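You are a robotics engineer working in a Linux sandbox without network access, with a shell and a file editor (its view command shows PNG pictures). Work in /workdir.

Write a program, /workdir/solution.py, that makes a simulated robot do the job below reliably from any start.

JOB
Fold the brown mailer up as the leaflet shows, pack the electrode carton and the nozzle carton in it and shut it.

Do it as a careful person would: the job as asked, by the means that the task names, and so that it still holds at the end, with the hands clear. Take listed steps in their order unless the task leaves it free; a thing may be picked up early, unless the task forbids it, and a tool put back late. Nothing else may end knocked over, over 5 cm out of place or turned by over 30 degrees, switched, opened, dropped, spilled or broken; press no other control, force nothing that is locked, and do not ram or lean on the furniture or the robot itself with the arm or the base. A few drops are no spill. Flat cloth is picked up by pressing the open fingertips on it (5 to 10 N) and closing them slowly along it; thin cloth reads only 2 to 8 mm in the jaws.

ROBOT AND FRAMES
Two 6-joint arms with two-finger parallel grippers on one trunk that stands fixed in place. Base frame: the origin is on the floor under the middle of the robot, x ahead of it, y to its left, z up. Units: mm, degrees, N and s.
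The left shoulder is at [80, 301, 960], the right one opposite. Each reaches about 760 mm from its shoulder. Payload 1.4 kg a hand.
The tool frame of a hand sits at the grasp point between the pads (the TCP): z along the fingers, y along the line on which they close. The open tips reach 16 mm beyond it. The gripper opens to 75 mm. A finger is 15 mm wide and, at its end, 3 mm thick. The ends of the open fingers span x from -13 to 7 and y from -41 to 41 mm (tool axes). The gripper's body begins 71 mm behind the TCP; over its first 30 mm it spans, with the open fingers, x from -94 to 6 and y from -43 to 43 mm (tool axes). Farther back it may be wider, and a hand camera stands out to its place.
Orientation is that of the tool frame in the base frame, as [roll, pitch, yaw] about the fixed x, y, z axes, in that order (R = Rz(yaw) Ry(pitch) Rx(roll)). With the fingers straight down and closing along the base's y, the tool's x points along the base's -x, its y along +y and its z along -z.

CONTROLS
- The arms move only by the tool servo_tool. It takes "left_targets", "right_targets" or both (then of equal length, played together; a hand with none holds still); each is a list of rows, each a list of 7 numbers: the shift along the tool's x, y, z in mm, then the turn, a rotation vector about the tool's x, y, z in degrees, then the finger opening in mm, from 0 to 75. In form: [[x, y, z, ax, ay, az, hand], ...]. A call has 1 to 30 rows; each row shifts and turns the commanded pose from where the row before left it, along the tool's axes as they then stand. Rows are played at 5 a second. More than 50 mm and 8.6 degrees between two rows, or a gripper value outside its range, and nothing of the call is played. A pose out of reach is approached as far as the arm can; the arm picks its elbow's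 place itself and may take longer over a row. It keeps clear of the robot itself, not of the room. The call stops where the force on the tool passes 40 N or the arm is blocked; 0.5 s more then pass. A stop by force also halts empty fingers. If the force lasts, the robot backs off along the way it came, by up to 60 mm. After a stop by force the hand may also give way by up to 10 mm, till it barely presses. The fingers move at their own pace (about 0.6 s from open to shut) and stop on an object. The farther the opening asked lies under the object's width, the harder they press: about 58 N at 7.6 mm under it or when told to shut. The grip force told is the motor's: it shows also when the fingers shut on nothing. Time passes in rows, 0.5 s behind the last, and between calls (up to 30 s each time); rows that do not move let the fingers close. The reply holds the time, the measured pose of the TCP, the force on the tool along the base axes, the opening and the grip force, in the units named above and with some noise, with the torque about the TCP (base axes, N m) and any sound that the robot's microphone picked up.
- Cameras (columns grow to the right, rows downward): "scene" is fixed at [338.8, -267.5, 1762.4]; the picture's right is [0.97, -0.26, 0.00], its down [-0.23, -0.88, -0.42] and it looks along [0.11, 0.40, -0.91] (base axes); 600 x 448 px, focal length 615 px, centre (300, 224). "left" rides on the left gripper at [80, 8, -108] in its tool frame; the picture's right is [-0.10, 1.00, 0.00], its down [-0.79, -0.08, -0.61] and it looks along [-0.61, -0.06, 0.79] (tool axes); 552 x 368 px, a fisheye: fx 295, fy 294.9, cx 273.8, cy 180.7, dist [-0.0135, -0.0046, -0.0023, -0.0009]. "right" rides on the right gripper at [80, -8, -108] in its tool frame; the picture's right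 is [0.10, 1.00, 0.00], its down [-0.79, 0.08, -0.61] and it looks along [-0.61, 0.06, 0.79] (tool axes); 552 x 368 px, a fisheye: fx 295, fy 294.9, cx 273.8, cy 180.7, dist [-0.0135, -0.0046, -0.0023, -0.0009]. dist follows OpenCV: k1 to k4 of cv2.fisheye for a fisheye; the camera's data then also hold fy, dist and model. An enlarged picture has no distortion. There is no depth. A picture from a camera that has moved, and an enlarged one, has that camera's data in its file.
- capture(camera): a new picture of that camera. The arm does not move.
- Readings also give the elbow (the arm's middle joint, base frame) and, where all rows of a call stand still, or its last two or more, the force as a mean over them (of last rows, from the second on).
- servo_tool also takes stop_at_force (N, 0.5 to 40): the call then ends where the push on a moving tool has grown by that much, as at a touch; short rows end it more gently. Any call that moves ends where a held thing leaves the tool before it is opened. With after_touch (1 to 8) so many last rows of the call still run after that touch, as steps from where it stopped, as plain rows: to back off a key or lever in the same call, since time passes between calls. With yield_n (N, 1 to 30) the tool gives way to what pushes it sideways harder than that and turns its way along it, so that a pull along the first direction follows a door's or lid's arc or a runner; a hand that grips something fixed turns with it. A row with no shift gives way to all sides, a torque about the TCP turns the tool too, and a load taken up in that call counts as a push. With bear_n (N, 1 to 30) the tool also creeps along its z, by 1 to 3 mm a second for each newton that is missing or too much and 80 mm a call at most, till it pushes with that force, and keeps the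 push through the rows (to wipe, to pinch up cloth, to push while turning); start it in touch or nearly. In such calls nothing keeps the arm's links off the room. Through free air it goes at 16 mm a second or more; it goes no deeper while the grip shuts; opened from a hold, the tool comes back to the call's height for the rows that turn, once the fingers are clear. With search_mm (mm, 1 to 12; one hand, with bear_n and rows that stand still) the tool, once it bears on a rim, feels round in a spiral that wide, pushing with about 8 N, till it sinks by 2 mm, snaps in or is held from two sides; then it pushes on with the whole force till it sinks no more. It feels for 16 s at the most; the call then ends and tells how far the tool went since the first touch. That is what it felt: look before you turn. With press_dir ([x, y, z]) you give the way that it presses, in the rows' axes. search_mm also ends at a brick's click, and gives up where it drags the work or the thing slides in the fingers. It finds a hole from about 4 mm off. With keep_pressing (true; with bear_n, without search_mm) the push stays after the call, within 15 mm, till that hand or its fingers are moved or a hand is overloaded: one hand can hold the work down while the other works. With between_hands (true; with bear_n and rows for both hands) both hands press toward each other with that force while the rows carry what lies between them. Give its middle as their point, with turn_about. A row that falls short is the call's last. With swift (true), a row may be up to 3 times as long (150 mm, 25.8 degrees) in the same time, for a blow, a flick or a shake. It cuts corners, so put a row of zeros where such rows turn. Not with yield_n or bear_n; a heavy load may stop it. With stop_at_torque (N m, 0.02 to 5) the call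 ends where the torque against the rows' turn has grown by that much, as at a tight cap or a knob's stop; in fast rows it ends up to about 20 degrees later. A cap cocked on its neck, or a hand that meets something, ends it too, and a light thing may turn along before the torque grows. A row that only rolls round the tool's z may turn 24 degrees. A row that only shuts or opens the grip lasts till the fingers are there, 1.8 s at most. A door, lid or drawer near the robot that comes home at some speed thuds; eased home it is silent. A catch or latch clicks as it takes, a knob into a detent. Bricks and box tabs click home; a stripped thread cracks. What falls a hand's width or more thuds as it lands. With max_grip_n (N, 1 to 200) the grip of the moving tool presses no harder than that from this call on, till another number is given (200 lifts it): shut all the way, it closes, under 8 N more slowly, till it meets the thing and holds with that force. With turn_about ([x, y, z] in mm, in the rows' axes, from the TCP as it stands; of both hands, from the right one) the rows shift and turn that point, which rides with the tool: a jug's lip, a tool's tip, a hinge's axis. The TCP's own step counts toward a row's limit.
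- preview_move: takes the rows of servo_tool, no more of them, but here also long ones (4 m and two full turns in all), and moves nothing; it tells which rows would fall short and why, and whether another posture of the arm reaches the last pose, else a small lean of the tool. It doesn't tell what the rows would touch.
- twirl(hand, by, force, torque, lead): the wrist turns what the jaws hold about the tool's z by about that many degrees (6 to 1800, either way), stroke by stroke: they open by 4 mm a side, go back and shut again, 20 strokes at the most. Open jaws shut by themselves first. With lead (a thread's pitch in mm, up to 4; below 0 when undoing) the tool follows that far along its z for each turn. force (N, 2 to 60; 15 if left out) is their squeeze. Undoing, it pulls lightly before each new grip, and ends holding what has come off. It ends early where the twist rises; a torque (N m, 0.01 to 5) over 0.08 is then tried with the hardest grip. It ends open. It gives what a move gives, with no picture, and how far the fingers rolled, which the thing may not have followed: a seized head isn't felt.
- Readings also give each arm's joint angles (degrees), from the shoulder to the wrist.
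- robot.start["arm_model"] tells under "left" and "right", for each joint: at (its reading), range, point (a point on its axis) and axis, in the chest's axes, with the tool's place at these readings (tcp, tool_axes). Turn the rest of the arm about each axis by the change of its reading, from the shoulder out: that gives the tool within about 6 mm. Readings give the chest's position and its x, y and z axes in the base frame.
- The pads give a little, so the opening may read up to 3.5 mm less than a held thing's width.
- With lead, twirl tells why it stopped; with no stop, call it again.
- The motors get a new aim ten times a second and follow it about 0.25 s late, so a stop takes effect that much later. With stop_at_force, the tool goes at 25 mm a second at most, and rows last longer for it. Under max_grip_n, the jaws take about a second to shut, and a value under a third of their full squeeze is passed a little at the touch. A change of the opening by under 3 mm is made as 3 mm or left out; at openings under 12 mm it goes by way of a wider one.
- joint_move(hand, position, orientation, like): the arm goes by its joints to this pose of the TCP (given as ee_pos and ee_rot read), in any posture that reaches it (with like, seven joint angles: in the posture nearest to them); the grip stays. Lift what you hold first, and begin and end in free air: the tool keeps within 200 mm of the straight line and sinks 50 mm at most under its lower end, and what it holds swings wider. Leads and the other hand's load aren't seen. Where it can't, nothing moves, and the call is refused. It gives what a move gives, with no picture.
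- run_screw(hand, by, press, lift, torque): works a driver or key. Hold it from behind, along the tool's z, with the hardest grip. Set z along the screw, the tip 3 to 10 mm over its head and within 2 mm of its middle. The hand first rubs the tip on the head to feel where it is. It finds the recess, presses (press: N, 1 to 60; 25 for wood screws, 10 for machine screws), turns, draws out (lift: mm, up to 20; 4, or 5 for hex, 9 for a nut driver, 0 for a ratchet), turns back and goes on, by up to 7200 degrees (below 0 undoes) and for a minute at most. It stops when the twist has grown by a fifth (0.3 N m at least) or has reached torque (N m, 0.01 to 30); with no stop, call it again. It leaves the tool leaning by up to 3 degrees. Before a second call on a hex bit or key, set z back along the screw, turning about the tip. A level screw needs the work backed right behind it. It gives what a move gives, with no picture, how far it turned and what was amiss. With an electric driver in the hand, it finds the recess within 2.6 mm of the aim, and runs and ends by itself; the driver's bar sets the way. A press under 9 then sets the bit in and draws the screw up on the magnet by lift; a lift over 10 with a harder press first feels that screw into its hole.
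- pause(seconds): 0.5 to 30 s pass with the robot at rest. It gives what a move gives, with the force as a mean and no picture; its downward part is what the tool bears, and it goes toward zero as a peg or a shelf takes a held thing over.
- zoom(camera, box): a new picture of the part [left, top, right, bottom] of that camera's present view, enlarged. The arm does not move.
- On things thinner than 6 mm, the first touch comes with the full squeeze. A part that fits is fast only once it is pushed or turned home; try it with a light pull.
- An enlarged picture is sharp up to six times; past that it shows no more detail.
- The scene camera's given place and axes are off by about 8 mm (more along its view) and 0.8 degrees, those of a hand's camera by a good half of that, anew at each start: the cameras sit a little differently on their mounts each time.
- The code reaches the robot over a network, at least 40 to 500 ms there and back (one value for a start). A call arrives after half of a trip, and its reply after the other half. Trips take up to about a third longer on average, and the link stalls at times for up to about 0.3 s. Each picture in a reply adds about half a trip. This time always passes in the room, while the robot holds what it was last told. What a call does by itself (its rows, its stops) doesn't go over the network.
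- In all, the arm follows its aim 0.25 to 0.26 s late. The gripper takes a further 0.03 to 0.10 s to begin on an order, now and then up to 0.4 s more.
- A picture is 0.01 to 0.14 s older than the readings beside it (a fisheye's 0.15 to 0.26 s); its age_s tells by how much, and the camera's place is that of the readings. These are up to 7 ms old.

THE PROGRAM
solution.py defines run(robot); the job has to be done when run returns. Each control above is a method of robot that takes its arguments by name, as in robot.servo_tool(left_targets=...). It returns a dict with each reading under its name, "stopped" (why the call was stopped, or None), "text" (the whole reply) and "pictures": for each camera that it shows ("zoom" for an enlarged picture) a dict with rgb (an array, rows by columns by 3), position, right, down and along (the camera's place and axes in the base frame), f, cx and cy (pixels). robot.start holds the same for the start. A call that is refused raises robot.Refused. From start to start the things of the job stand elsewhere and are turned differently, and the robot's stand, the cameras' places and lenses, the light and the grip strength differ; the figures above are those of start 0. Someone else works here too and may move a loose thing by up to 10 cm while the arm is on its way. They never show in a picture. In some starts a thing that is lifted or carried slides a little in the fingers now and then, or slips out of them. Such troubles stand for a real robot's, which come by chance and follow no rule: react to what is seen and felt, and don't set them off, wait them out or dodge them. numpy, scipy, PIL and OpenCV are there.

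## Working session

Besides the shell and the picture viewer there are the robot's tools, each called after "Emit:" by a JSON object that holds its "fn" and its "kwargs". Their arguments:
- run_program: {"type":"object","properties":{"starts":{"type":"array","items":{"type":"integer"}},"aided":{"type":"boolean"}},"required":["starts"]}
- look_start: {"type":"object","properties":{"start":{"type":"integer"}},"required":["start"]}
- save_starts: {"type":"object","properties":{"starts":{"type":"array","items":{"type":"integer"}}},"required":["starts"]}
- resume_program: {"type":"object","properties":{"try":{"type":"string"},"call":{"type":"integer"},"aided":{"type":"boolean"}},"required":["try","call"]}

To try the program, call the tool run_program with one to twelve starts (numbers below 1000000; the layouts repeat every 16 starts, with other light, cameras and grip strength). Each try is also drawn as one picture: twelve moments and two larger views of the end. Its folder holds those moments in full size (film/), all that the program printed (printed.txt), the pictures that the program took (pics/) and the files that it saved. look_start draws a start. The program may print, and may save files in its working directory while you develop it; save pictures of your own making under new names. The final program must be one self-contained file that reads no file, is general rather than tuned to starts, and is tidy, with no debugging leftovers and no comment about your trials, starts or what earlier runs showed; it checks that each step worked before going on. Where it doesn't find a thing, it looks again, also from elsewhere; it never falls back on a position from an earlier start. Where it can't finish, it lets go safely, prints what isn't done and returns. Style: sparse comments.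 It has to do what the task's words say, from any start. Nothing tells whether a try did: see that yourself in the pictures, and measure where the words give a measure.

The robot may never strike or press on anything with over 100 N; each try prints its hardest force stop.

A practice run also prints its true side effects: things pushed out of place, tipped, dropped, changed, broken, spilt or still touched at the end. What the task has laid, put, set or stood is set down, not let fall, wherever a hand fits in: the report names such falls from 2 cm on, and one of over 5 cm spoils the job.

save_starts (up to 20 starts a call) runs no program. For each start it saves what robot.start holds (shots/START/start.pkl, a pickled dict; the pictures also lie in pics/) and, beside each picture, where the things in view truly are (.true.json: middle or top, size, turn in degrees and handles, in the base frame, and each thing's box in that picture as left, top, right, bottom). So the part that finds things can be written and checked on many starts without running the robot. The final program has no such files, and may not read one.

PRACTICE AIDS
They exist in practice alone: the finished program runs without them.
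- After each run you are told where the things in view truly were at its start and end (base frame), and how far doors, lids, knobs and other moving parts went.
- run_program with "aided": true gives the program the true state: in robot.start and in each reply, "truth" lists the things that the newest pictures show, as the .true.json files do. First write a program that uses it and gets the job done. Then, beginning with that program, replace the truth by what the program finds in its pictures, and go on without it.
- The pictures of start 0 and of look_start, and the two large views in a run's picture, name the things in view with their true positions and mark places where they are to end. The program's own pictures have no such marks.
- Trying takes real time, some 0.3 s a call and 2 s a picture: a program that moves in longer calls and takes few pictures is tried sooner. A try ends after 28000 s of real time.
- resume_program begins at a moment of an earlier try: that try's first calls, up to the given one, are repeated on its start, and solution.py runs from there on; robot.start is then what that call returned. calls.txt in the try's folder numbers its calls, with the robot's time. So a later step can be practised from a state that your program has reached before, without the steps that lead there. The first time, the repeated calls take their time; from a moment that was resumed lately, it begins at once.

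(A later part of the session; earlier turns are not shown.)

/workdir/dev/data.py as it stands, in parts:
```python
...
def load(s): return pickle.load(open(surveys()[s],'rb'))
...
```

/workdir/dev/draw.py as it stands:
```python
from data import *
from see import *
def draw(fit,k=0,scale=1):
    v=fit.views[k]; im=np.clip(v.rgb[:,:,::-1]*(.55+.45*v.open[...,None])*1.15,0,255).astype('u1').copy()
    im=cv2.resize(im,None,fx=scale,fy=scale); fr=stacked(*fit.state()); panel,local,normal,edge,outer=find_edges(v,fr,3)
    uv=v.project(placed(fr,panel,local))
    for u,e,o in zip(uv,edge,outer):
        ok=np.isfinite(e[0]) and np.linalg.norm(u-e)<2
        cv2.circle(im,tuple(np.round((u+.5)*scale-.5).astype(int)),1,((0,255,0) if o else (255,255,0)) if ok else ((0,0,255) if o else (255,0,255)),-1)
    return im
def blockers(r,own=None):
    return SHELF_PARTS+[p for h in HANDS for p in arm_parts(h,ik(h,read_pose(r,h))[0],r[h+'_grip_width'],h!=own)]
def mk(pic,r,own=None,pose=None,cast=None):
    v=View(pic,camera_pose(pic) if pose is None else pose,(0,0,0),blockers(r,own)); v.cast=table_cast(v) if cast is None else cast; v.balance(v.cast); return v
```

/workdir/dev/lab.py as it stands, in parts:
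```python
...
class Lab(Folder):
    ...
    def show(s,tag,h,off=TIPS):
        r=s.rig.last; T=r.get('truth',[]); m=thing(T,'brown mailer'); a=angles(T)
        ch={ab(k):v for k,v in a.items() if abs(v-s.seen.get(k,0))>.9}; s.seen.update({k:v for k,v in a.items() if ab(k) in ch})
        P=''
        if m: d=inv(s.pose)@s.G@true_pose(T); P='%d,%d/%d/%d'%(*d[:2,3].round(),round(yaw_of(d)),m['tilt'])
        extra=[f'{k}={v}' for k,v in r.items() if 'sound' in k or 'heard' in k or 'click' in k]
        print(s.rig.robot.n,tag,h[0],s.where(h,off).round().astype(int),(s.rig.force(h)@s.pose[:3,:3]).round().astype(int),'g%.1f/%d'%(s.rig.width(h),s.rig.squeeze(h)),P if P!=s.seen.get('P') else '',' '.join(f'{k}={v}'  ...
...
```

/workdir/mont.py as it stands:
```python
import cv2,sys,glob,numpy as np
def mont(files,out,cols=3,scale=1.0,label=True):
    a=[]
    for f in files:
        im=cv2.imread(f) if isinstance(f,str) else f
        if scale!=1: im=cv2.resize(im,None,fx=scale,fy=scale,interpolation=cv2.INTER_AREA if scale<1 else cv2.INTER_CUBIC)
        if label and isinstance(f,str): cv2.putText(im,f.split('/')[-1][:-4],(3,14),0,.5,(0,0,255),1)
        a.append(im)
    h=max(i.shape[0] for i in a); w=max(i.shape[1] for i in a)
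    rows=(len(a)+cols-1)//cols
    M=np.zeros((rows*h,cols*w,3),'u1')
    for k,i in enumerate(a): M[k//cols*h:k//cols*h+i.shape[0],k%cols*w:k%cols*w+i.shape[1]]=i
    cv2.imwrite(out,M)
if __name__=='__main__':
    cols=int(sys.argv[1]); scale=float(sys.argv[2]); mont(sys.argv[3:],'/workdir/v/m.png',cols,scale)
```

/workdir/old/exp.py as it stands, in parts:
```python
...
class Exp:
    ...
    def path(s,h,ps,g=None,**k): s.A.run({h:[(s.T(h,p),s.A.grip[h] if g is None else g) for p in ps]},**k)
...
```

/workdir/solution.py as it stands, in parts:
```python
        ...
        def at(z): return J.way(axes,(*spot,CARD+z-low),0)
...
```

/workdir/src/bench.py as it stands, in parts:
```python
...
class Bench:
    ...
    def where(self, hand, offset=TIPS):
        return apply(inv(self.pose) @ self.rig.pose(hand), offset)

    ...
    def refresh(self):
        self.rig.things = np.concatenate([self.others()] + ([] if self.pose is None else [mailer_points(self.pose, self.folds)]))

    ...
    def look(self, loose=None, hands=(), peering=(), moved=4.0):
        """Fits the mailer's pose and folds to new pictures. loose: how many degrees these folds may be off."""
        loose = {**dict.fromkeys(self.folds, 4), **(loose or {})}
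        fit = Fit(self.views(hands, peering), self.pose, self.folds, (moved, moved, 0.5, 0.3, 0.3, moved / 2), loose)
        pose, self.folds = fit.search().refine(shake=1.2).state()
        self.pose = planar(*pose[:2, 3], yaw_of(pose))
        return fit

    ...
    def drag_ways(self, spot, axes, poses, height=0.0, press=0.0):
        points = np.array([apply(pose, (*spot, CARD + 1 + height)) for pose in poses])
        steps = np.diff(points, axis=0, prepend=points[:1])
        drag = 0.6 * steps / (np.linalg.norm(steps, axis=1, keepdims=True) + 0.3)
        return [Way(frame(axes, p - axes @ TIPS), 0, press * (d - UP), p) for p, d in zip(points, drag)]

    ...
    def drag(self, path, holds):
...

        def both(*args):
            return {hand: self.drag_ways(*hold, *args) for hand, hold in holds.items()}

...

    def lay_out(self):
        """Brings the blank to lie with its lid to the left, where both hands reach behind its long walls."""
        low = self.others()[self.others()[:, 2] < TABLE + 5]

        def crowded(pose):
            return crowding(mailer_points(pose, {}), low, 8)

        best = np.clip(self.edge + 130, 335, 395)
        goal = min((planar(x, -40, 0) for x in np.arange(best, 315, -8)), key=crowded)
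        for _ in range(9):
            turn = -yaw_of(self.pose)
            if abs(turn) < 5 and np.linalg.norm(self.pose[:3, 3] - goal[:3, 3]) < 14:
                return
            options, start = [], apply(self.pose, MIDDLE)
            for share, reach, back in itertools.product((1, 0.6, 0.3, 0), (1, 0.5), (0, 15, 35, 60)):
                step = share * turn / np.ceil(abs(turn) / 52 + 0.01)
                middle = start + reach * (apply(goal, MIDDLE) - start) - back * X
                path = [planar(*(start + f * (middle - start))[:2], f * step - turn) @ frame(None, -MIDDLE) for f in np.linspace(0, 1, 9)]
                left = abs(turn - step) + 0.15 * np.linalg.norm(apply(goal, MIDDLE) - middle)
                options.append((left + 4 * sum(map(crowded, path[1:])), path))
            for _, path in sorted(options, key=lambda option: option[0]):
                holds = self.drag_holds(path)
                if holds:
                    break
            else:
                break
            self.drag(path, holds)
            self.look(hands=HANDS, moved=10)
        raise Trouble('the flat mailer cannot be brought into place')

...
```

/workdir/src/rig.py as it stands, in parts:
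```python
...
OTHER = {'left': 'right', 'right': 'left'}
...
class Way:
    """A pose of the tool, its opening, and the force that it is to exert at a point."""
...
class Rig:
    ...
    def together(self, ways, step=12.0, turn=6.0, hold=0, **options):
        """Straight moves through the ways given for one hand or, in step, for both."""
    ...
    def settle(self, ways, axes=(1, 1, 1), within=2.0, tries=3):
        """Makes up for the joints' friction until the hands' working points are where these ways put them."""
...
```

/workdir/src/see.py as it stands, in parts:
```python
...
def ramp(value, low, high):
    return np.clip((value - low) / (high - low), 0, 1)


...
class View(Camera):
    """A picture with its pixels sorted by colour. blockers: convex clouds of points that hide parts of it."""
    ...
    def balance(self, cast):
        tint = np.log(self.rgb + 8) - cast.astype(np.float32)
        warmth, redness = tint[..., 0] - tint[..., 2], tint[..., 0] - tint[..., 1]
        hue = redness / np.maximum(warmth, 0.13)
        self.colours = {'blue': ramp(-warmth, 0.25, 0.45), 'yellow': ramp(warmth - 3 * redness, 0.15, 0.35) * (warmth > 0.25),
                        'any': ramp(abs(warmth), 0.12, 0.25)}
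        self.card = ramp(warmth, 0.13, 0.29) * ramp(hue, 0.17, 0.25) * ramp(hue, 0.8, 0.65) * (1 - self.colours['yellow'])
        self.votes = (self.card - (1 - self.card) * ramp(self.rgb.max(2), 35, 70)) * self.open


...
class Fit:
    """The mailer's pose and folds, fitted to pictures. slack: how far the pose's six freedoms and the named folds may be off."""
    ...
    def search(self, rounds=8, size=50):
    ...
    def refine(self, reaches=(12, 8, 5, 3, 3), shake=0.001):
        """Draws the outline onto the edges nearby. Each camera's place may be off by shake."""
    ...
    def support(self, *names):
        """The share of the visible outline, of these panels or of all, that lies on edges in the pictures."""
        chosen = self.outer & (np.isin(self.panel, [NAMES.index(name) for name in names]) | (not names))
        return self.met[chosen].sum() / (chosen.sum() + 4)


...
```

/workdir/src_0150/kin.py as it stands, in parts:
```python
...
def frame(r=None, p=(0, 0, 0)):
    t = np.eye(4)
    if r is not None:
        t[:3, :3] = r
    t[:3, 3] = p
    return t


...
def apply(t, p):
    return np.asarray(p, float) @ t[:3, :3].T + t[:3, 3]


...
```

Emit:
{"fn": "run_program", "kwargs": {"starts": [28,30,31,37], "aided": true}}

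```text
start 28: the program ran to its end; ended at 388 s after 217 calls; force stops 0; side effects: none; picture: runs/066_start28/film.png
truly, at the start (base frame, mm): brown mailer middle [420.0, 16.0, 741.0], turned -111.0 degrees; electrode carton middle [537.0, 250.0, 748.0], turned -20.0 degrees; brown mailer inside top [424.0, 15.0, 743.0], turned -111.0 degrees; nozzle carton middle [530.0, -272.0, 748.0], turned 27.0 degrees; brown mailer left front ear middle [384.0, 145.0, 741.0], turned to -0.0 degrees (shut 90.0, open 0.0); brown mailer right inner wall middle [355.0, -155.0, 741.0], turned to -0.0 degrees (shut 90.0, open 0.0); brown mailer left inner wall middle [485.0, 187.0, 741.0], turned to -0.0 degrees (shut 90.0, open 0.0); brown mailer left wall top middle [474.0, 157.0, 741.0], turned to -0.0 degrees (shut 90.0, open 0.0); brown mailer right wall top middle [366.0, -125.0, 741.0], turned to -0.0 degrees (shut 90.0, open 0.0); brown mailer left outer wall middle [462.0, 126.0, 741.0], turned to -0.0 degrees (shut 90.0, open 0.0)
truly, at the end (base frame, mm): brown mailer middle [411.0, -46.0, 742.0], turned -3.0 degrees; electrode carton middle [427.0, 385.0, 748.0], turned 1.0 degrees; brown mailer inside top [412.0, -42.0, 743.0], turned -3.0 degrees; nozzle carton middle [420.0, -391.0, 748.0], turned -1.0 degrees; brown mailer tuck flap middle [424.0, 190.0, 742.0], turned to 0.2 degrees (shut 90.0, open 0.0); brown mailer left lid wing middle [322.0, 120.0, 742.0], turned to 0.2 degrees (shut 90.0, open 0.0); brown mailer left front ear middle [300.0, -119.0, 742.0], turned to 0.1 degrees (shut 90.0, open 0.0)
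truly, parts that move: brown mailer left front ear turns from 90 (shut) to 0 (open) degrees: -0 at the start, -0 to 0.1 on the way, 0.1 at the end; brown mailer right inner wall turns from 90 (shut) to 0 (open) degrees: -0 at the start, -0 to -0 on the way, -0 at the end; brown mailer left inner wall turns from 90 (shut) to 0 (open) degrees: -0 at the start, -0 to -0 on the way, -0 at the end; brown mailer left wall top turns from 90 (shut) to 0 (open) degrees: -0 at the start, -0 to 0.6 on the way, 0.6 at the end; brown mailer right wall top turns from 90 (shut) to 0 (open) degrees: -0 at the start, -0 to 0.3 on the way, 0.3 at the end; brown mailer left outer wall turns from 90 (shut) to 0 (open) degrees: -0 at the start, -0.2 to 0.1 on the way, -0 at the end; brown mailer front wall turns from 90 (shut) to 0 (open) degrees: 0 at the start, 0 to 0.2 on the way, 0 at the end; brown mailer right front ear turns from 90 (shut) to 0 (open) degrees: -0 at the start, -0 to 0.1 on the way, 0.1 at the end
SPOT electrode left True 3.2,1.8/-1
31 at l [-263   27    6] [ 1 -1  1] g64.0/0 0,0/0/0 
32 grip l [-263   27    5] [0 1 0] g37.6/23  
33 put l [-348 -127    6] [-1  2 -2] g37.6/23  
38 SPOT nozzle right True -1.6,-2.9/0
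39 at r [233 207   4] [ 2 -4  1] g64.0/0  
40 grip r [233 208   3] [ 1 -2  0] g35.5/21  
41 put r [382 145   7] [-1  1  0] g35.5/21  
45 LOOK prepare sup 0.85/288 err -0.2,0.1/-0.0 t 87
DRAG [([399.0, 20.0], -110), ([328.0, 10.0], -74)] [[-118.0, 30.0], [118.0, -30.0]]
48 down l [-121   30    1] [ 0 -2  8] g0.0/44  
48 down r [120 -29   2] [ 2  0 10] g0.0/39  
51 slid l [-120   27    2] [ 3  5 10] g0.0/43 7,10/-7/0 
51 slid r [121 -29   2] [ 1 -4  7] g0.0/39  
55 LOOK lay_out sup 0.72/425 err -0.4,-0.6/-0.4 t 106
DRAG [([338.0, 6.0], -80), ([350.0, -23.0], -40)] [[-108.0, 75.0], [118.0, -30.0]]
58 down l [-109   75    2] [-1  0  6] g0.0/44 0,1/0/0 
58 down r [120 -29   2] [0 1 8] g0.0/39  
59 slid l [-109   76    3] [3 5 9] g0.0/43 1,-1/-5/0 
59 slid r [123 -29   2] [-3 -4  5] g0.0/39  
63 LOOK lay_out sup 0.68/392 err -0.1,-1.2/-0.2 t 118
DRAG [([349.0, -26.0], -46), ([395.0, -40.0], 0)] [[-55.0, 135.0], [55.0, -85.0]]
66 down l [-56 136   2] [-1 -1  6] g0.0/44 0,1/0/0 
66 down r [ 58 -85   3] [ 0 -1  8] g0.0/39  
67 slid l [-59 135   3] [ 6  1 10] g0.0/43 -20,-10/-10/0 
67 slid r [ 56 -88   2] [-6 -2  5] g0.0/39  
71 LOOK lay_out sup 0.78/412 err -0.9,-0.3/-0.1 t 132
DRAG [([374.0, -50.0], -10), ([395.0, -40.0], 0)] [[-55.0, 135.0], [55.0, -85.0]]
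74 down l [-55 137   2] [-2  2  9] g0.0/43 1,0/0/0 
74 down r [ 57 -88   2] [-3 -2  8] g0.0/39  
76 slid l [-56 137   2] [ 5 -1 11] g0.0/44 -13,-7/-6/0 
76 slid r [ 56 -90   2] [-5 -4  6] g0.0/39  
80 LOOK lay_out sup 0.77/409 err -0.9,0.0/-0.3 t 143
DRAG [([381.0, -46.0], -6), ([395.0, -40.0], 0)] [[55.0, 135.0], [-55.0, -85.0]]
83 down l [ 56 137   2] [ 2 -1  8] g0.0/44 1,0/0/0 
83 down r [-54 -89   2] [ 0 -1  9] g0.0/39  
84 slid l [ 56 136   2] [ 4 -4  8] g0.0/44 -5,-2/-3/0 
84 slid r [-53 -90   3] [-4  0  5] g0.0/39  
88 LOOK lay_out sup 0.81/447 err -0.3,0.4/-0.2 t 155
156 SURVEY 14 30 [390.9 -43.4] -2.7 t 299.6
PREPARED 156 299.6 edge 291.0
TOUCH left 7.5/0 4.4/0 1.6/0 0.5/3 -0.0/7 -0.5/11 -1.7/13
TOUCH left 6.5/0 4.5/1 1.0/1 -1.7/-0 -1.9/2 -2.7/6 -3.1/5
TOUCH left 6.3/1 3.3/0 0.6/1 -1.3/3 -1.9/7 -2.8/12 -3.5/17
TOUCH right 5.9/2 2.9/1 0.4/1 -1.2/2 -2.3/3 -2.7/4 -3.0/6
TOUCH right 7.7/1 4.7/1 1.6/0 -1.5/3 -2.2/8 -2.9/12 -3.7/17
TOUCH right 5.8/2 3.3/1 0.6/0 -1.1/3 -2.4/9 -3.2/16 -4.4/23

start 30: the program ran to its end; ended at 289 s after 172 calls; force stops 0; side effects: none; picture: runs/066_start30/film.png
truly, at the start (base frame, mm): brown mailer middle [374.0, 60.0, 741.0], turned -86.0 degrees; electrode carton middle [340.0, 415.0, 748.0], turned 61.0 degrees; brown mailer inside top [378.0, 61.0, 743.0], turned -86.0 degrees; nozzle carton middle [440.0, -198.0, 748.0], turned 62.0 degrees; brown mailer right front ear middle [303.0, -53.0, 741.0], turned to -0.0 degrees (shut 90.0, open 0.0); brown mailer front wall middle [293.0, 54.0, 741.0], turned to 0.0 degrees (shut 90.0, open 0.0); brown mailer right outer wall middle [383.0, -57.0, 741.0], turned to -0.0 degrees (shut 90.0, open 0.0); brown mailer right wall top middle [385.0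, -90.0, 741.0], turned to -0.0 degrees (shut 90.0, open 0.0); brown mailer right inner wall middle [388.0, -122.0, 741.0], turned to -0.0 degrees (shut 90.0, open 0.0); brown mailer right back ear middle [461.0, -41.0, 741.0], turned to 0.0 degrees (shut 90.0, open 0.0); brown mailer left front ear middle [286.0, 161.0, 741.0], turned to -0.0 degrees (shut 90.0, open 0.0); brown mailer back wall middle [455.0, 67.0, 741.0], turned to -0.0 degrees (shut 90.0, open 0.0); brown mailer left outer wall middle [365.0, 178.0, 741.0], turned to -0.0 degrees (shut 90.0, open 0.0); brown mailer left wall top middle [362.0, 211.0, 741.0], turned to -0.0 degrees (shut 90.0, open 0.0); brown mailer right lid wing middle [542.0, -25.0, 741.0], turned to 0.0 degrees (shut 90.0, open 0.0); brown mailer left back ear middle [445.0, 174.0, 741.0], turned to 0.0 degrees (shut 90.0, open 0.0)
truly, at the end (base frame, mm): brown mailer middle [331.0, -48.0, 742.0], turned -4.0 degrees; electrode carton middle [409.0, 381.0, 748.0], turned -1.0 degrees; brown mailer inside top [331.0, -44.0, 743.0], turned -4.0 degrees; nozzle carton middle [395.0, -393.0, 748.0], turned 0.0 degrees; brown mailer tuck flap middle [349.0, 188.0, 742.0], turned to 0.3 degrees (shut 90.0, open 0.0); brown mailer left lid wing middle [245.0, 120.0, 742.0], turned to 0.3 degrees (shut 90.0, open 0.0); brown mailer left front ear middle [218.0, -119.0, 742.0], turned to 0.1 degrees (shut 90.0, open 0.0); brown mailer front wall middle [325.0, -128.0, 742.0], turned to 0.0 degrees (shut 90.0, open 0.0)
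truly, parts that move: brown mailer right front ear turns from 90 (shut) to 0 (open) degrees: -0 at the start, -0.1 to 0.1 on the way, 0 at the end; brown mailer front wall turns from 90 (shut) to 0 (open) degrees: 0 at the start, 0 to 0.2 on the way, 0 at the end; brown mailer right outer wall turns from 90 (shut) to 0 (open) degrees: -0 at the start, -0 to -0 on the way, 0 at the end; brown mailer right wall top turns from 90 (shut) to 0 (open) degrees: -0 at the start, -0 to -0 on the way, 0 at the end; brown mailer right inner wall turns from 90 (shut) to 0 (open) degrees: -0 at the start, -0 to -0 on the way, -0 at the end; brown mailer right back ear turns from 90 (shut) to 0 (open) degrees: 0 at the start, 0 to 0.3 on the way, 0.3 at the end; brown mailer left front ear turns from 90 (shut) to 0 (open) degrees: -0 at the start, -0 to 0.1 on the way, 0.1 at the end; brown mailer back wall turns from 90 (shut) to 0 (open) degrees: -0 at the start, -0.1 to -0 on the way, 0 at the end
5 SPOT electrode scene True 5.3,0.7/-1
5 SPOT nozzle scene True 2.7,-0.8/0
26 SURVEY 9 9 [370.8  65.4] -84.5 t 49.9
28 SPOT electrode scene True 0.6,-0.2/-0
28 SPOT nozzle scene True -0.9,0.0/1
30 SPOT electrode left True 3.3,-1.0/-0
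31 at l [-358   -6    5] [ 0 -1  1] g64.0/0 0,0/0/0 
32 grip l [-357   -6    5] [0 0 0] g37.7/23  
33 put l [-319   60    7] [0 0 1] g37.7/23  
38 SPOT nozzle right True -2.7,-0.9/-1
39 at r [265  46   7] [1 0 0] g64.0/0  
40 grip r [265  46   7] [0 0 1] g35.6/21  
41 put r [455 -14   7] [1 0 2] g35.6/21  
45 LOOK prepare sup 0.97/329 err 0.0,0.3/-0.0 t 87
DRAG [([371.0, 65.0], -85), ([288.0, -22.0], -42)] [[-108.0, 75.0], [108.0, -75.0]]
48 down l [-108   78    4] [ 0  2 13] g0.0/44  
48 down r [111 -76   3] [ 3  0 12] g0.0/39  
52 slid l [-112   77    8] [-4  0  6] g0.0/45 -3,0/-2/0 
52 slid r [109 -78   4] [-4 -2  7] g0.0/39  
56 LOOK lay_out sup 0.94/514 err -0.8,-0.9/-0.2 t 108
DRAG [([284.0, -20.0], -45), ([335.0, -40.0], 0)] [[-55.0, 135.0], [55.0, -85.0]]
59 down l [-57 136   5] [ 1  2 12] g0.0/45 1,1/0/0 
59 down r [ 59 -84   5] [ 5  3 16] g0.0/40  
62 slid l [-56 133   5] [ 5  2 16] g0.0/45 -25,-15/-13/0 
62 slid r [ 60 -84   6] [-5 -2  6] g0.0/40  
66 LOOK lay_out sup 0.94/509 err -1.2,-0.8/-0.4 t 122
DRAG [([309.0, -55.0], -14), ([335.0, -40.0], 0)] [[-55.0, 135.0], [55.0, -85.0]]
69 down l [-55 137   5] [-1  3 16] g0.0/44 1,1/0/0 
69 down r [ 55 -87   3] [ 1 -1 12] g0.0/39  
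71 slid l [-54 135   5] [ 4 -2 15] g0.0/45 -18,-11/-10/0 
71 slid r [ 53 -87   4] [-5 -2  6] g0.0/39  
75 LOOK lay_out sup 0.94/476 err -1.0,-0.4/-0.2 t 134
DRAG [([316.0, -52.0], -10), ([335.0, -40.0], 0)] [[55.0, 135.0], [-55.0, -85.0]]
78 down l [ 54 137   4] [ 3  0 11] g0.0/45 1,0/0/0 
78 down r [-51 -85   5] [ 6 -2 17] g0.0/39  
80 slid l [ 55 135   4] [ 5 -5 12] g0.0/44 -5,-4/-3/0 
80 slid r [-51 -85   5] [-6  0  8] g0.0/39  
84 LOOK lay_out sup 0.94/505 err -1.3,-0.1/-0.4 t 147
111 SURVEY 11 20 [332.2 -43.7] -3.4 t 202.8
PREPARED 111 202.8 edge 199.5
TOUCH left 8.4/0 5.7/1 3.1/1 1.4/5 0.9/8 0.1/12 -0.5/15
TOUCH left 7.7/1 4.5/2 1.6/1 0.0/0 -0.5/4 -1.1/5 -1.5/6
TOUCH left 8.9/0 5.5/1 1.9/1 -0.0/3 -1.0/9 -1.3/15 -1.9/20
TOUCH right 6.6/1 3.9/1 1.1/1 -1.1/1 -1.2/3 -1.7/5 -2.3/7
TOUCH right 7.0/2 4.5/2 1.9/1 -0.1/3 -1.3/10 -1.7/16 -2.1/22
TOUCH right 7.1/1 4.6/1 2.2/2 -0.3/4 -1.1/9 -2.0/21 -2.7/29

start 31: the program ran to its end; ended at 361 s after 184 calls; force stops 0; side effects: none; picture: runs/066_start31/film.png
truly, at the start (base frame, mm): brown mailer middle [372.0, -27.0, 741.0], turned -117.0 degrees; electrode carton middle [434.0, 260.0, 748.0], turned 56.0 degrees; brown mailer inside top [375.0, -29.0, 743.0], turned -117.0 degrees; nozzle carton middle [359.0, -342.0, 748.0], turned -171.0 degrees; brown mailer left front ear middle [350.0, 104.0, 741.0], turned to -0.0 degrees (shut 90.0, open 0.0); brown mailer front wall middle [300.0, 9.0, 741.0], turned to 0.0 degrees (shut 90.0, open 0.0); brown mailer left outer wall middle [425.0, 78.0, 741.0], turned to -0.0 degrees (shut 90.0, open 0.0); brown mailer left wall top middle [440.0, 107.0, 741.0], turned to -0.0 degrees (shut 90.0, open 0.0); brown mailer left inner wall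 middle [455.0, 136.0, 741.0], turned to -0.0 degrees (shut 90.0, open 0.0); brown mailer left back ear middle [491.0, 32.0, 741.0], turned to 0.0 degrees (shut 90.0, open 0.0); brown mailer right front ear middle [252.0, -87.0, 741.0], turned to -0.0 degrees (shut 90.0, open 0.0); brown mailer back wall middle [444.0, -64.0, 741.0], turned to -0.0 degrees (shut 90.0, open 0.0); brown mailer right outer wall middle [318.0, -133.0, 741.0], turned to -0.0 degrees (shut 90.0, open 0.0); brown mailer right wall top middle [303.0, -162.0, 741.0], turned to -0.0 degrees (shut 90.0, open 0.0); brown mailer left lid wing middle [560.0, -13.0, 741.0], turned to 0.0 degrees (shut 90.0, open 0.0); brown mailer right back ear middle [394.0, -159.0, 741.0], turned to 0.0 degrees (shut 90.0, open 0.0)
truly, at the end (base frame, mm): brown mailer middle [383.0, -43.0, 742.0], turned -5.0 degrees; electrode carton middle [413.0, 382.0, 748.0], turned 0.0 degrees; brown mailer inside top [383.0, -39.0, 743.0], turned -5.0 degrees; nozzle carton middle [410.0, -389.0, 748.0], turned 180.0 degrees; brown mailer tuck flap middle [404.0, 192.0, 742.0], turned to 0.3 degrees (shut 90.0, open 0.0); brown mailer left lid wing middle [299.0, 125.0, 742.0], turned to 0.3 degrees (shut 90.0, open 0.0); brown mailer left front ear middle [269.0, -113.0, 742.0], turned to 0.1 degrees (shut 90.0, open 0.0)
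truly, parts that move: brown mailer left front ear turns from 90 (shut) to 0 (open) degrees: -0 at the start, -0 to 0.1 on the way, 0.1 at the end; brown mailer front wall turns from 90 (shut) to 0 (open) degrees: 0 at the start, 0 to 0.2 on the way, 0 at the end; brown mailer left outer wall turns from 90 (shut) to 0 (open) degrees: -0 at the start, -0.1 to 0.1 on the way, 0 at the end; brown mailer left wall top turns from 90 (shut) to 0 (open) degrees: -0 at the start, -0 to 0.6 on the way, 0.5 at the end; brown mailer left inner wall turns from 90 (shut) to 0 (open) degrees: -0 at the start, -0 to -0 on the way, -0 at the end; brown mailer left back ear turns from 90 (shut) to 0 (open) degrees: 0 at the start, -0.1 to 0.4 on the way, 0.3 at the end; brown mailer right front ear turns from 90 (shut) to 0 (open) degrees: -0 at the start, -0 to 0.1 on the way, 0.1 at the end; brown mailer back wall turns from 90 (shut) to 0 (open) degrees: -0 at the start, -0.1 to -0 on the way, -0 at the end
[308 198   6] [ 1 -1  0] g35.6/26  
45 LOOK prepare sup 0.81/275 err -0.4,0.2/-0.1 t 98
DRAG [([362.0, -24.0], -117), ([314.0, 15.0], -78)] [[-118.0, 30.0], [118.0, -30.0]]
48 down l [-120   29    3] [-1  3 11] g0.0/38 1,0/0/0 
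48 down r [119 -29   3] [ 2  0 10] g0.0/38  
52 slid l [-119   28    3] [ 3  2 11] g0.0/38 13,5/-7/0 
52 slid r [118 -26   3] [0 1 6] g0.0/38  
56 LOOK lay_out sup 0.83/523 err -0.8,-0.4/-0.1 t 121
DRAG [([321.0, 5.0], -85), ([335.0, -22.0], -42)] [[-108.0, 75.0], [118.0, -30.0]]
59 down l [-110   76    3] [1 1 7] g0.0/38 1,0/0/0 
59 down r [120 -30   3] [ 0 -1  7] g0.0/38  
60 slid l [-109   77    4] [ 3  6 13] g0.0/38 0,-5/-7/0 
60 slid r [122 -28   3] [0 0 5] g0.0/38  
64 LOOK lay_out sup 0.87/524 err -0.2,-0.5/0.2 t 136
DRAG [([331.0, -26.0], -50), ([382.0, -40.0], 0)] [[-55.0, 135.0], [55.0, -85.0]]
67 down l [-56 138   3] [1 0 8] g0.0/38 0,0/0/0 
67 down r [ 56 -86   3] [1 0 9] g0.0/38  
68 slid l [-56 137   3] [ 5  2 12] g0.0/38 -32,-12/-16/0 
68 slid r [ 55 -87   2] [-5 -2  6] g0.0/38  
72 LOOK lay_out sup 0.85/481 err -0.4,-0.2/-0.1 t 151
DRAG [([350.0, -52.0], -16), ([382.0, -40.0], 0)] [[55.0, 135.0], [-55.0, -85.0]]
75 down l [ 55 138   2] [-1  1  9] g0.0/38 0,0/0/0 
75 down r [-54 -86   3] [ 2  1 11] g0.0/37  
76 slid l [ 56 137   3] [ 3 -3  8] g0.0/38 -13,-1/-7/0 
76 slid r [-52 -86   3] [-5  0  5] g0.0/37  
80 LOOK lay_out sup 0.87/489 err -0.6,1.1/0.1 t 165
DRAG [([369.0, -40.0], -7), ([382.0, -40.0], 0)] [[55.0, 135.0], [-55.0, -85.0]]
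83 down l [ 54 139   2] [-3  2  8] g0.0/38 1,-1/0/0 
83 down r [-53 -87   3] [ 0 -2  9] g0.0/38  
84 slid l [ 55 137   2] [ 4 -3 11] g0.0/38 -11,-1/-6/0 
84 slid r [-55 -88   3] [-5  2  5] g0.0/37  
88 LOOK lay_out sup 0.88/497 err -0.6,1.1/0.1 t 178
DRAG [([371.0, -39.0], -6), ([382.0, -40.0], 0)] [[55.0, 135.0], [-55.0, -85.0]]
91 down l [ 54 139   3] [4 0 8] g0.0/38 1,-1/0/0 
91 down r [-54 -86   3] [ 0 -1  9] g0.0/38  
92 slid l [ 56 138   3] [ 4 -3 10] g0.0/39 -9,-1/-5/0 
92 slid r [-55 -87   3] [-4  0  6] g0.0/38  
96 LOOK lay_out sup 0.88/496 err -0.8,1.3/0.2 t 191
123 SURVEY 11 20 [373.7 -40.6] -4.8 t 257.2
PREPARED 123 257.2 edge 252.0
TOUCH left 9.3/1 7.6/0 3.4/1 1.4/0 0.4/4 0.0/9 -0.8/11
TOUCH left 9.2/1 6.3/0 3.1/1 0.5/0 -0.8/2 -1.2/4 -1.6/5
TOUCH left 9.9/1 6.8/1 3.9/1 0.9/1 -0.8/4 -1.7/7 -2.2/12
TOUCH right 6.6/1 3.5/1 1.2/0 -1.6/1 -1.9/3 -2.5/5 -3.0/5
TOUCH right 7.8/1 4.7/0 1.6/0 -0.9/2 -1.7/8 -2.3/13 -3.1/17
TOUCH right 7.7/1 5.2/2 2.0/1 -0.6/2 -1.6/9 -2.6/14 -3.4/24

start 37: the program ran to its end; ended at 335 s after 173 calls; force stops 0; side effects: none; picture: runs/066_start37/film.png
truly, at the start (base frame, mm): brown mailer middle [306.0, 29.0, 741.0], turned -108.0 degrees; electrode carton middle [262.0, 405.0, 748.0], turned -146.0 degrees; brown mailer inside top [309.0, 28.0, 743.0], turned -108.0 degrees; nozzle carton middle [319.0, -223.0, 748.0], turned -38.0 degrees; brown mailer left inner wall middle [361.0, 203.0, 741.0], turned to -0.0 degrees (shut 90.0, open 0.0); brown mailer left wall top middle [351.0, 173.0, 741.0], turned to -0.0 degrees (shut 90.0, open 0.0); brown mailer left outer wall middle [341.0, 141.0, 741.0], turned to -0.0 degrees (shut 90.0, open 0.0); brown mailer left front ear middle [262.0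, 155.0, 741.0], turned to -0.0 degrees (shut 90.0, open 0.0); brown mailer right back ear middle [349.0, -97.0, 741.0], turned to 0.0 degrees (shut 90.0, open 0.0); brown mailer right outer wall middle [270.0, -84.0, 741.0], turned to -0.0 degrees (shut 90.0, open 0.0); brown mailer left back ear middle [414.0, 107.0, 741.0], turned to 0.0 degrees (shut 90.0, open 0.0); brown mailer right wall top middle [260.0, -115.0, 741.0], turned to -0.0 degrees (shut 90.0, open 0.0); brown mailer right inner wall middle [251.0, -145.0, 741.0], turned to -0.0 degrees (shut 90.0, open 0.0); brown mailer right lid wing middle [429.0, -113.0, 741.0], turned to 0.0 degrees (shut 90.0, open 0.0); brown mailer back wall middle [383.0, 4.0, 741.0], turned to -0.0 degrees (shut 90.0, open 0.0); brown mailer right front ear middle [197.0, -50.0, 741.0], turned to -0.0 degrees (shut 90.0, open 0.0)
truly, at the end (base frame, mm): brown mailer middle [321.0, -54.0, 741.0], turned -6.0 degrees; electrode carton middle [415.0, 378.0, 748.0], turned -180.0 degrees; brown mailer inside top [321.0, -50.0, 743.0], turned -6.0 degrees; nozzle carton middle [401.0, -394.0, 748.0], turned -1.0 degrees; brown mailer tuck flap middle [345.0, 181.0, 742.0], turned to 0.4 degrees (shut 90.0, open 0.0); brown mailer left lid wing middle [240.0, 116.0, 742.0], turned to 0.3 degrees (shut 90.0, open 0.0); brown mailer left front ear middle [206.0, -122.0, 742.0], turned to 0.1 degrees (shut 90.0, open 0.0); brown mailer front wall middle [313.0, -134.0, 742.0], turned to 0.0 degrees (shut 90.0, open 0.0)
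truly, parts that move: brown mailer left inner wall turns from 90 (shut) to 0 (open) degrees: -0 at the start, -0 to -0 on the way, -0 at the end; brown mailer left wall top turns from 90 (shut) to 0 (open) degrees: -0 at the start, -0 to 0.6 on the way, -0 at the end; brown mailer left outer wall turns from 90 (shut) to 0 (open) degrees: -0 at the start, -0 to 0.1 on the way, 0 at the end; brown mailer left front ear turns from 90 (shut) to 0 (open) degrees: -0 at the start, -0 to 0.2 on the way, 0.1 at the end; brown mailer right back ear turns from 90 (shut) to 0 (open) degrees: 0 at the start, 0 to 0.3 on the way, 0.3 at the end; brown mailer right outer wall turns from 90 (shut) to 0 (open) degrees: -0 at the start, -0.1 to -0 on the way, 0 at the end; brown mailer left back ear turns from 90 (shut) to 0 (open) degrees: 0 at the start, 0 to 0.3 on the way, 0.3 at the end; brown mailer right wall top turns from 90 (shut) to 0 (open) degrees: -0 at the start, -0 to 1.3 on the way, 1.1 at the end
5 SPOT electrode scene True -12.7,9.8/0
5 SPOT nozzle scene True 9.3,6.0/0
26 SURVEY 9 9 [299.   35.8] -106.4 t 57.6
28 SPOT electrode scene True -2.4,0.4/1
28 SPOT nozzle scene True 1.9,-1.3/1
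30 SPOT electrode left True -0.3,-3.5/-1
31 at l [-348 -159    6] [1 1 0] g64.1/0 0,0/0/0 
32 grip l [-347 -159    5] [0 0 0] g37.7/25  
33 put l [-367   -4    6] [ 1 -2 -1] g37.7/25  
38 SPOT nozzle right True 0.3,-2.5/-1
39 at r [239  88   5] [-1 -1  1] g64.1/0  
40 grip r [239  89   5] [-1  1  0] g35.7/22  
41 put r [378 218   6] [0 0 0] g35.7/23  
45 LOOK prepare sup 0.96/318 err 0.0,0.3/0.0 t 97
DRAG [([299.0, 36.0], -106), ([261.0, 7.0], -71)] [[-118.0, 30.0], [118.0, 30.0]]
48 down l [-120   33    4] [-3  1 12] g0.0/38  
48 down r [121  32   3] [ 0  3 14] g0.0/39  
52 slid l [-122   31    7] [-1 -2  5] g0.0/39 2,-2/-2/0 
52 slid r [121  32   4] [ 1 -4  7] g0.0/39  
56 LOOK lay_out sup 0.94/460 err -0.2,-1.3/-0.3 t 118
DRAG [([258.0, 5.0], -73), ([285.0, -26.0], -37)] [[-55.0, 80.0], [118.0, -30.0]]
59 down l [-56  80   3] [-1  1 10] g0.0/39 0,1/0/0 
59 down r [120 -26   5] [ 3  5 16] g0.0/39  
61 slid l [-54  80   4] [ 2  6 14] g0.0/38 -27,-12/-21/0 
61 slid r [119 -28   6] [-4 -5  6] g0.0/39  
65 LOOK lay_out sup 0.94/492 err 0.2,-1.7/-0.1 t 134
DRAG [([255.0, -22.0], -58), ([293.0, -31.0], -29)] [[-55.0, 80.0], [108.0, -75.0]]
68 down l [-57  81   4] [ 0  1 10] g0.0/38 0,2/0/0 
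68 down r [111 -71   5] [ 5  3 18] g0.0/39  
70 slid l [-55  79   4] [ 2  2 12] g0.0/39 -24,-13/-18/0 
70 slid r [110 -72   6] [-4 -4  5] g0.0/39  
74 LOOK lay_out sup 0.93/498 err -0.5,-1.1/0.2 t 150
DRAG [([265.0, -32.0], -46), ([327.0, -40.0], 0)] [[-55.0, 135.0], [118.0, -30.0]]
77 down l [-56 136   3] [-2  0 11] g0.0/38 0,1/0/0 
77 down r [117 -37   4] [ 2 -1 18] g0.0/39  
81 slid l [-61 133   4] [ 2  1 10] g0.0/38 -14,-7/-6/0 Rtop=1.1
81 slid r [117 -30   3] [-8 -4 12] g0.0/39  
85 LOOK lay_out sup 0.93/463 err -0.9,0.1/-0.2 t 169
112 SURVEY 11 20 [317.1 -47.1] -4.9 t 232.9
PREPARED 112 232.9 edge 147.0
TOUCH left 6.4/1 3.9/0 1.4/2 1.0/5 0.5/8 -0.8/12 -1.3/17
TOUCH left 8.4/1 4.9/1 2.1/1 -0.0/1 -0.8/3 -1.1/5 -1.9/6
TOUCH left 8.2/0 5.5/2 2.3/1 -0.2/2 -0.7/7 -1.7/14 -2.4/20
TOUCH right 5.9/0 2.9/0 -0.0/2 -1.4/1 -2.0/3 -2.4/4 -2.8/6
TOUCH right 6.3/2 3.9/1 1.7/0 -0.4/4 -1.4/12 -1.9/20 -2.7/28
TOUCH right 6.5/-0 3.1/2 1.5/2 -0.5/6 -1.5/17 -2.7/27 -5.4/31
```

```bash
cd /workdir; cat > dev/looks.py <<'E'
import sys; sys.path.insert(0,'/workdir/dev')
from lab import *
from draw import draw
from mont import mont
def every(f):
    fh=open(f,'rb')
    while True:
        try: yield pickle.load(fh)
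        except EOFError: return
def looks(run,st): return list(every(f'/workdir/runs/{run:03d}_start{st}/looks.pkl'))
def rebuild(L):
    out=[]
    for pic,pose,lens,op,cast,name in L['views']:
        v=View(pic,pose,lens,[]); v.open=np.unpackbits(op)[:v.open.size].reshape(v.open.shape).astype('f4'); v.balance(np.zeros(3) if cast is None else cast); v.name=name; out.append(v)
    return out
def refit(L,views=None):
    pose,folds=L['before']; m=L['moved']; loose={**dict.fromkeys(folds,4),**(L['loose'] or {})}
    return Fit(views or rebuild(L),pose,folds,(m,m,.5,.3,.3,m/2),loose).search().refine(shake=1.2)
if __name__=='__main__':
    run,st=map(int,sys.argv[1:3]); ims=[]
    for L in looks(run,st):
        if str(L['n']) in sys.argv[3:]:
            f=refit(L); ims+=[cv2.resize(i,None,fx=552/i.shape[1],fy=552/i.shape[1],interpolation=cv2.INTER_AREA) for i in (draw(f,k) for k in range(len(f.views)))]
    mont(ims,'/workdir/v/m.png',3)
E
python3 dev/looks.py 66 28 63; ls runs/066_start28 runs/066_start28/pics | head -30; du -sh runs/066_start28; df -h /workdir | tail -1
```

```text
runs/066_start28:
calls.txt
eyes.pkl
film
film.png
first.pkl
looks.pkl
pics
printed.txt
solution.py
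states.pkl

runs/066_start28/pics:
000_left.json
000_left.png
000_right.json
000_right.png
000_scene.json
000_scene.png
003_scene.json
003_scene.png
004_scene.json
004_scene.png
005_zoom.json
005_zoom.png
008_left.json
008_left.png
010_left.json
010_left.png
013_left.json
58M	runs/066_start28
/dev/vda        252G  2.5G   79G   4% /
```

View /workdir/v/m.png

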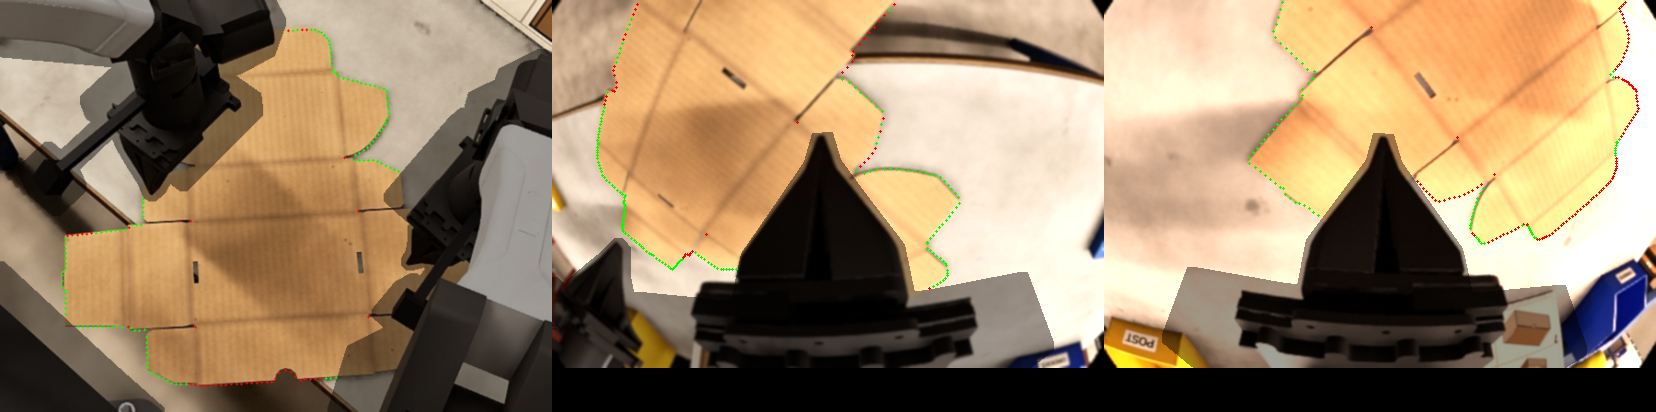

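```bash
cd /workdir; cat > /tmp/a.py <<'E'
import sys; sys.path.insert(0,'/workdir/dev')
from looks import *
L=[l for l in looks(66,28) if l['n']==63][0]; V=rebuild(L); np.set_printoptions(precision=2)
for k,pts in ((2,[(480,100),(420,200),(250,60),(200,170),(350,170),(520,170),(60,100),(80,330)]),(1,[(380,200),(300,120),(450,200),(40,60),(150,200)])):
    print(L['views'][k][4])
    for u,v in pts: c=V[k].rgb[v,u]; t=np.log(c+8)-L['views'][k][4]; print(k,u,v,c.round(),np.array([t[0]-t[1],t[1]-t[2]]),V[k].card[v,u])
# cartons
for st in (28,30,31,37):
  for L in looks(66,st)[:1]:
    import json
    for f in sorted(glob.glob(f'/workdir/runs/066_start{st}/pics/03*_right.png')):
        im=cv2.imread(f)[...,::-1].astype('f4'); t=np.log(im+8); m=(t[...,1]-t[...,2]>.55)&(t[...,0]-t[...,1]<.25)&(im[...,1]>120)
        print(st,f[-13:],m.sum(),np.median(im[m],0),np.percentile((t[...,1]-t[...,2])[m],[10,50,90]))
ims=[(v.card*255).astype('u1')[...,None].repeat(3,2) for v in V[1:]]; mont(ims,'/workdir/v/m.png',2)
E
python3 /tmp/a.py; python3 mont.py 5 0.55 $(ls runs/066_start28/pics/{09,10,11}*_{left,right}.png | sort | head -10)
```

```text
[ 0.12  0.   -0.12]
2 480 100 [235. 159.  97.] [0.26 0.34] 1.0
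2 420 200 [254. 208. 133.] [0.08 0.31] 0.34382996
2 250 60 [254. 190. 119.] [0.16 0.33] 1.0
2 200 170 [255. 205. 129.] [0.1  0.32] 0.7746905
2 350 170 [254. 199. 125.] [0.12 0.33] 1.0
2 520 170 [255. 254. 228.] [-0.11 -0.01] 0.0
2 60 100 [255. 224. 195.] [0.01 0.01] 0.0
2 80 330 [231. 192. 162.] [0.06 0.05] 0.0
[ 0.07  0.   -0.08]
1 380 200 [235. 186. 123.] [0.15 0.31] 1.0
1 300 120 [224. 176. 116.] [0.16 0.31] 1.0
1 450 200 [218. 201. 182.] [0.   0.02] 0.0
1 40 60 [178. 152. 124.] [0.08 0.11] 0.39519146
1 150 200 [192. 138.  87.] [0.24 0.35] 1.0
numpy/_core/fromnumeric.py:3860: RuntimeWarning: Mean of empty slice.
  return _methods._mean(a, axis=axis, dtype=dtype,
numpy/_core/_methods.py:136: RuntimeWarning: invalid value encountered in divide
  ret = um.true_divide(
Traceback (most recent call last):
  File "/tmp/a.py", line 13, in <module>
    print(st,f[-13:],m.sum(),np.median(im[m],0),np.percentile((t[...,1]-t[...,2])[m],[10,50,90]))
                                                ~~~~~~~~~~~~~^^^^^^^^^^^^^^^^^^^^^^^^^^^^^^^^^^^
IndexError: index -1 is out of bounds for axis 0 with size 0
ls: cannot access 'runs/066_start28/pics/11*_right.png': No such file or directory
```

View /workdir/v/m.png

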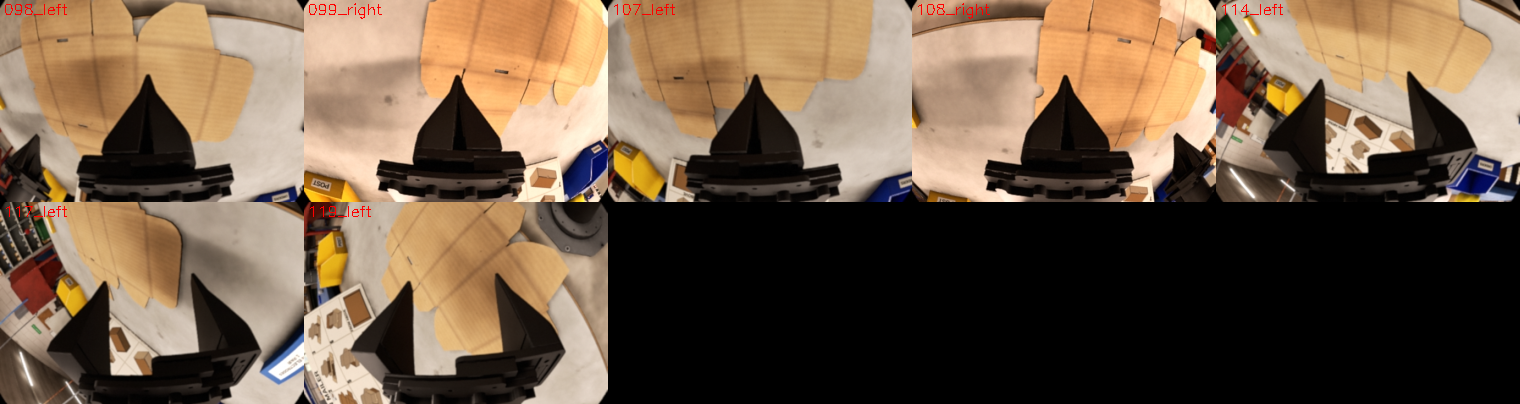

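```bash
cd /workdir; python3 - <<'E'
s=open('src/see.py').read()
s=s.replace("""        warmth, redness = tint[..., 0] - tint[..., 2], tint[..., 0] - tint[..., 1]
""","""        redness, greenness = tint[..., 0] - tint[..., 1], tint[..., 1] - tint[..., 2]
        redness += ramp(self.rgb[..., 0], 243, 252) * np.maximum(0, np.minimum(0.55 * greenness, 0.17) - redness)  # clipped red
        warmth = redness + greenness
""")
open('src/see.py','w').write(s)
s=open('src/bench.py').read()
old=s[s.index("        def both(*args):\n            return {hand: self.drag_ways"):s.index("    def lay_out")]
new='''        def both(poses, lift, bearing=1):
            return {hand: self.drag_ways(spot, axes, poses, lift + rest[hand], bearing * press[hand]) for hand, (spot, axes) in holds.items()}

        travel = {hand: np.linalg.norm(apply(path[-1] - path[0], (*spot, 0))) for hand, (spot, _) in holds.items()}
        press = {hand: 3 + 9 * travel[hand] / max(travel.values()) for hand in HANDS}
        rest = dict.fromkeys(HANDS, 0)
        self.refresh()
        for hand in sorted(HANDS, key=lambda h: abs(rig.pose(h)[1, 3] - both(path[:1], 0)[OTHER[h]][0].at[1])):
            rig.travel(hand, both(path[:1], 25, 0)[hand][0].pose, 0)
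        rig.together(both(path[:1], 0), step=9, hold=1); self.show('down', 'left'); self.show('down', 'right')
        rest = {hand: self.where(hand)[2] - CARD - 1 for hand in HANDS}
        holds = {hand: (self.where(hand)[:2], axes) for hand, (_, axes) in holds.items()}
        rig.together(both(path, 0), step=10, hold=1)
        rig.settle({hand: track[-1] for hand, track in both(path, 0).items()}, (1, 1, 0), within=3)
        self.pose = path[-1]; self.show('slid', 'left'); self.show('slid', 'right')
        rig.together({hand: [Way(frame(None, z * UP) @ rig.pose(hand), 0) for z in (-2, 5, 60)] for hand in HANDS}, step=14)

'''
s=s.replace(old,new)
s=s.replace("self.look(hands=HANDS, moved=10)","self.look(hands=HANDS, moved=14)")
open('src/bench.py','w').write(s)
E
cat > /tmp/a.py <<'E'
import sys; sys.path.insert(0,'/workdir/dev')
from looks import *
np.set_printoptions(precision=2)
for st in (28,30,31,37):
    LL=looks(66,st); print(st,[round(refit(L).support(),2) for L in LL])
    for k in (0,):
        v=rebuild(LL[0])[k]
    for f in sorted(glob.glob(f'/workdir/runs/066_start{st}/pics/04*_right.png')):
        im=cv2.imread(f)[...,::-1].astype('f4'); t=np.log(im+8)-LL[1]['views'][2][4]; m=(t[...,1]-t[...,2]>.5)&(im[...,1]>120); m[260:]=0
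        if m.sum(): print(st,f[-13:],m.sum(),np.median(im[m],0),np.percentile((t[...,1]-t[...,2])[m],[10,50,90]))
E
python3 /tmp/a.py; tail -3 runs/066_start28/calls.txt; grep -n "zoom" runs/066_start28/calls.txt | head -3
```

```text
28 [np.float64(0.85), np.float64(0.79), np.float64(0.87), np.float64(0.78), np.float64(0.8), np.float64(0.83)]
28 047_right.png 4144 [254. 214.  66.] [0.75 1.   1.9 ]
30 [np.float64(0.97), np.float64(0.94), np.float64(0.94), np.float64(0.94), np.float64(0.94)]
30 046_right.png 3342 [237. 208.  71.] [0.68 0.99 1.09]
31 [np.float64(0.81), np.float64(0.83), np.float64(0.87), np.float64(0.85), np.float64(0.87), np.float64(0.88), np.float64(0.88)]
37 [np.float64(0.96), np.float64(0.94), np.float64(0.94), np.float64(0.93), np.float64(0.93)]
37 048_right.png 2984 [254.  218.5  61. ] [0.73 1.08 1.19]
215 381.8 s servo_tool
216 383.2 s servo_tool
217 387.6 s servo_tool
5:5 5.5 s zoom
24:24 48.6 s zoom
44:44 86.8 s zoom
```

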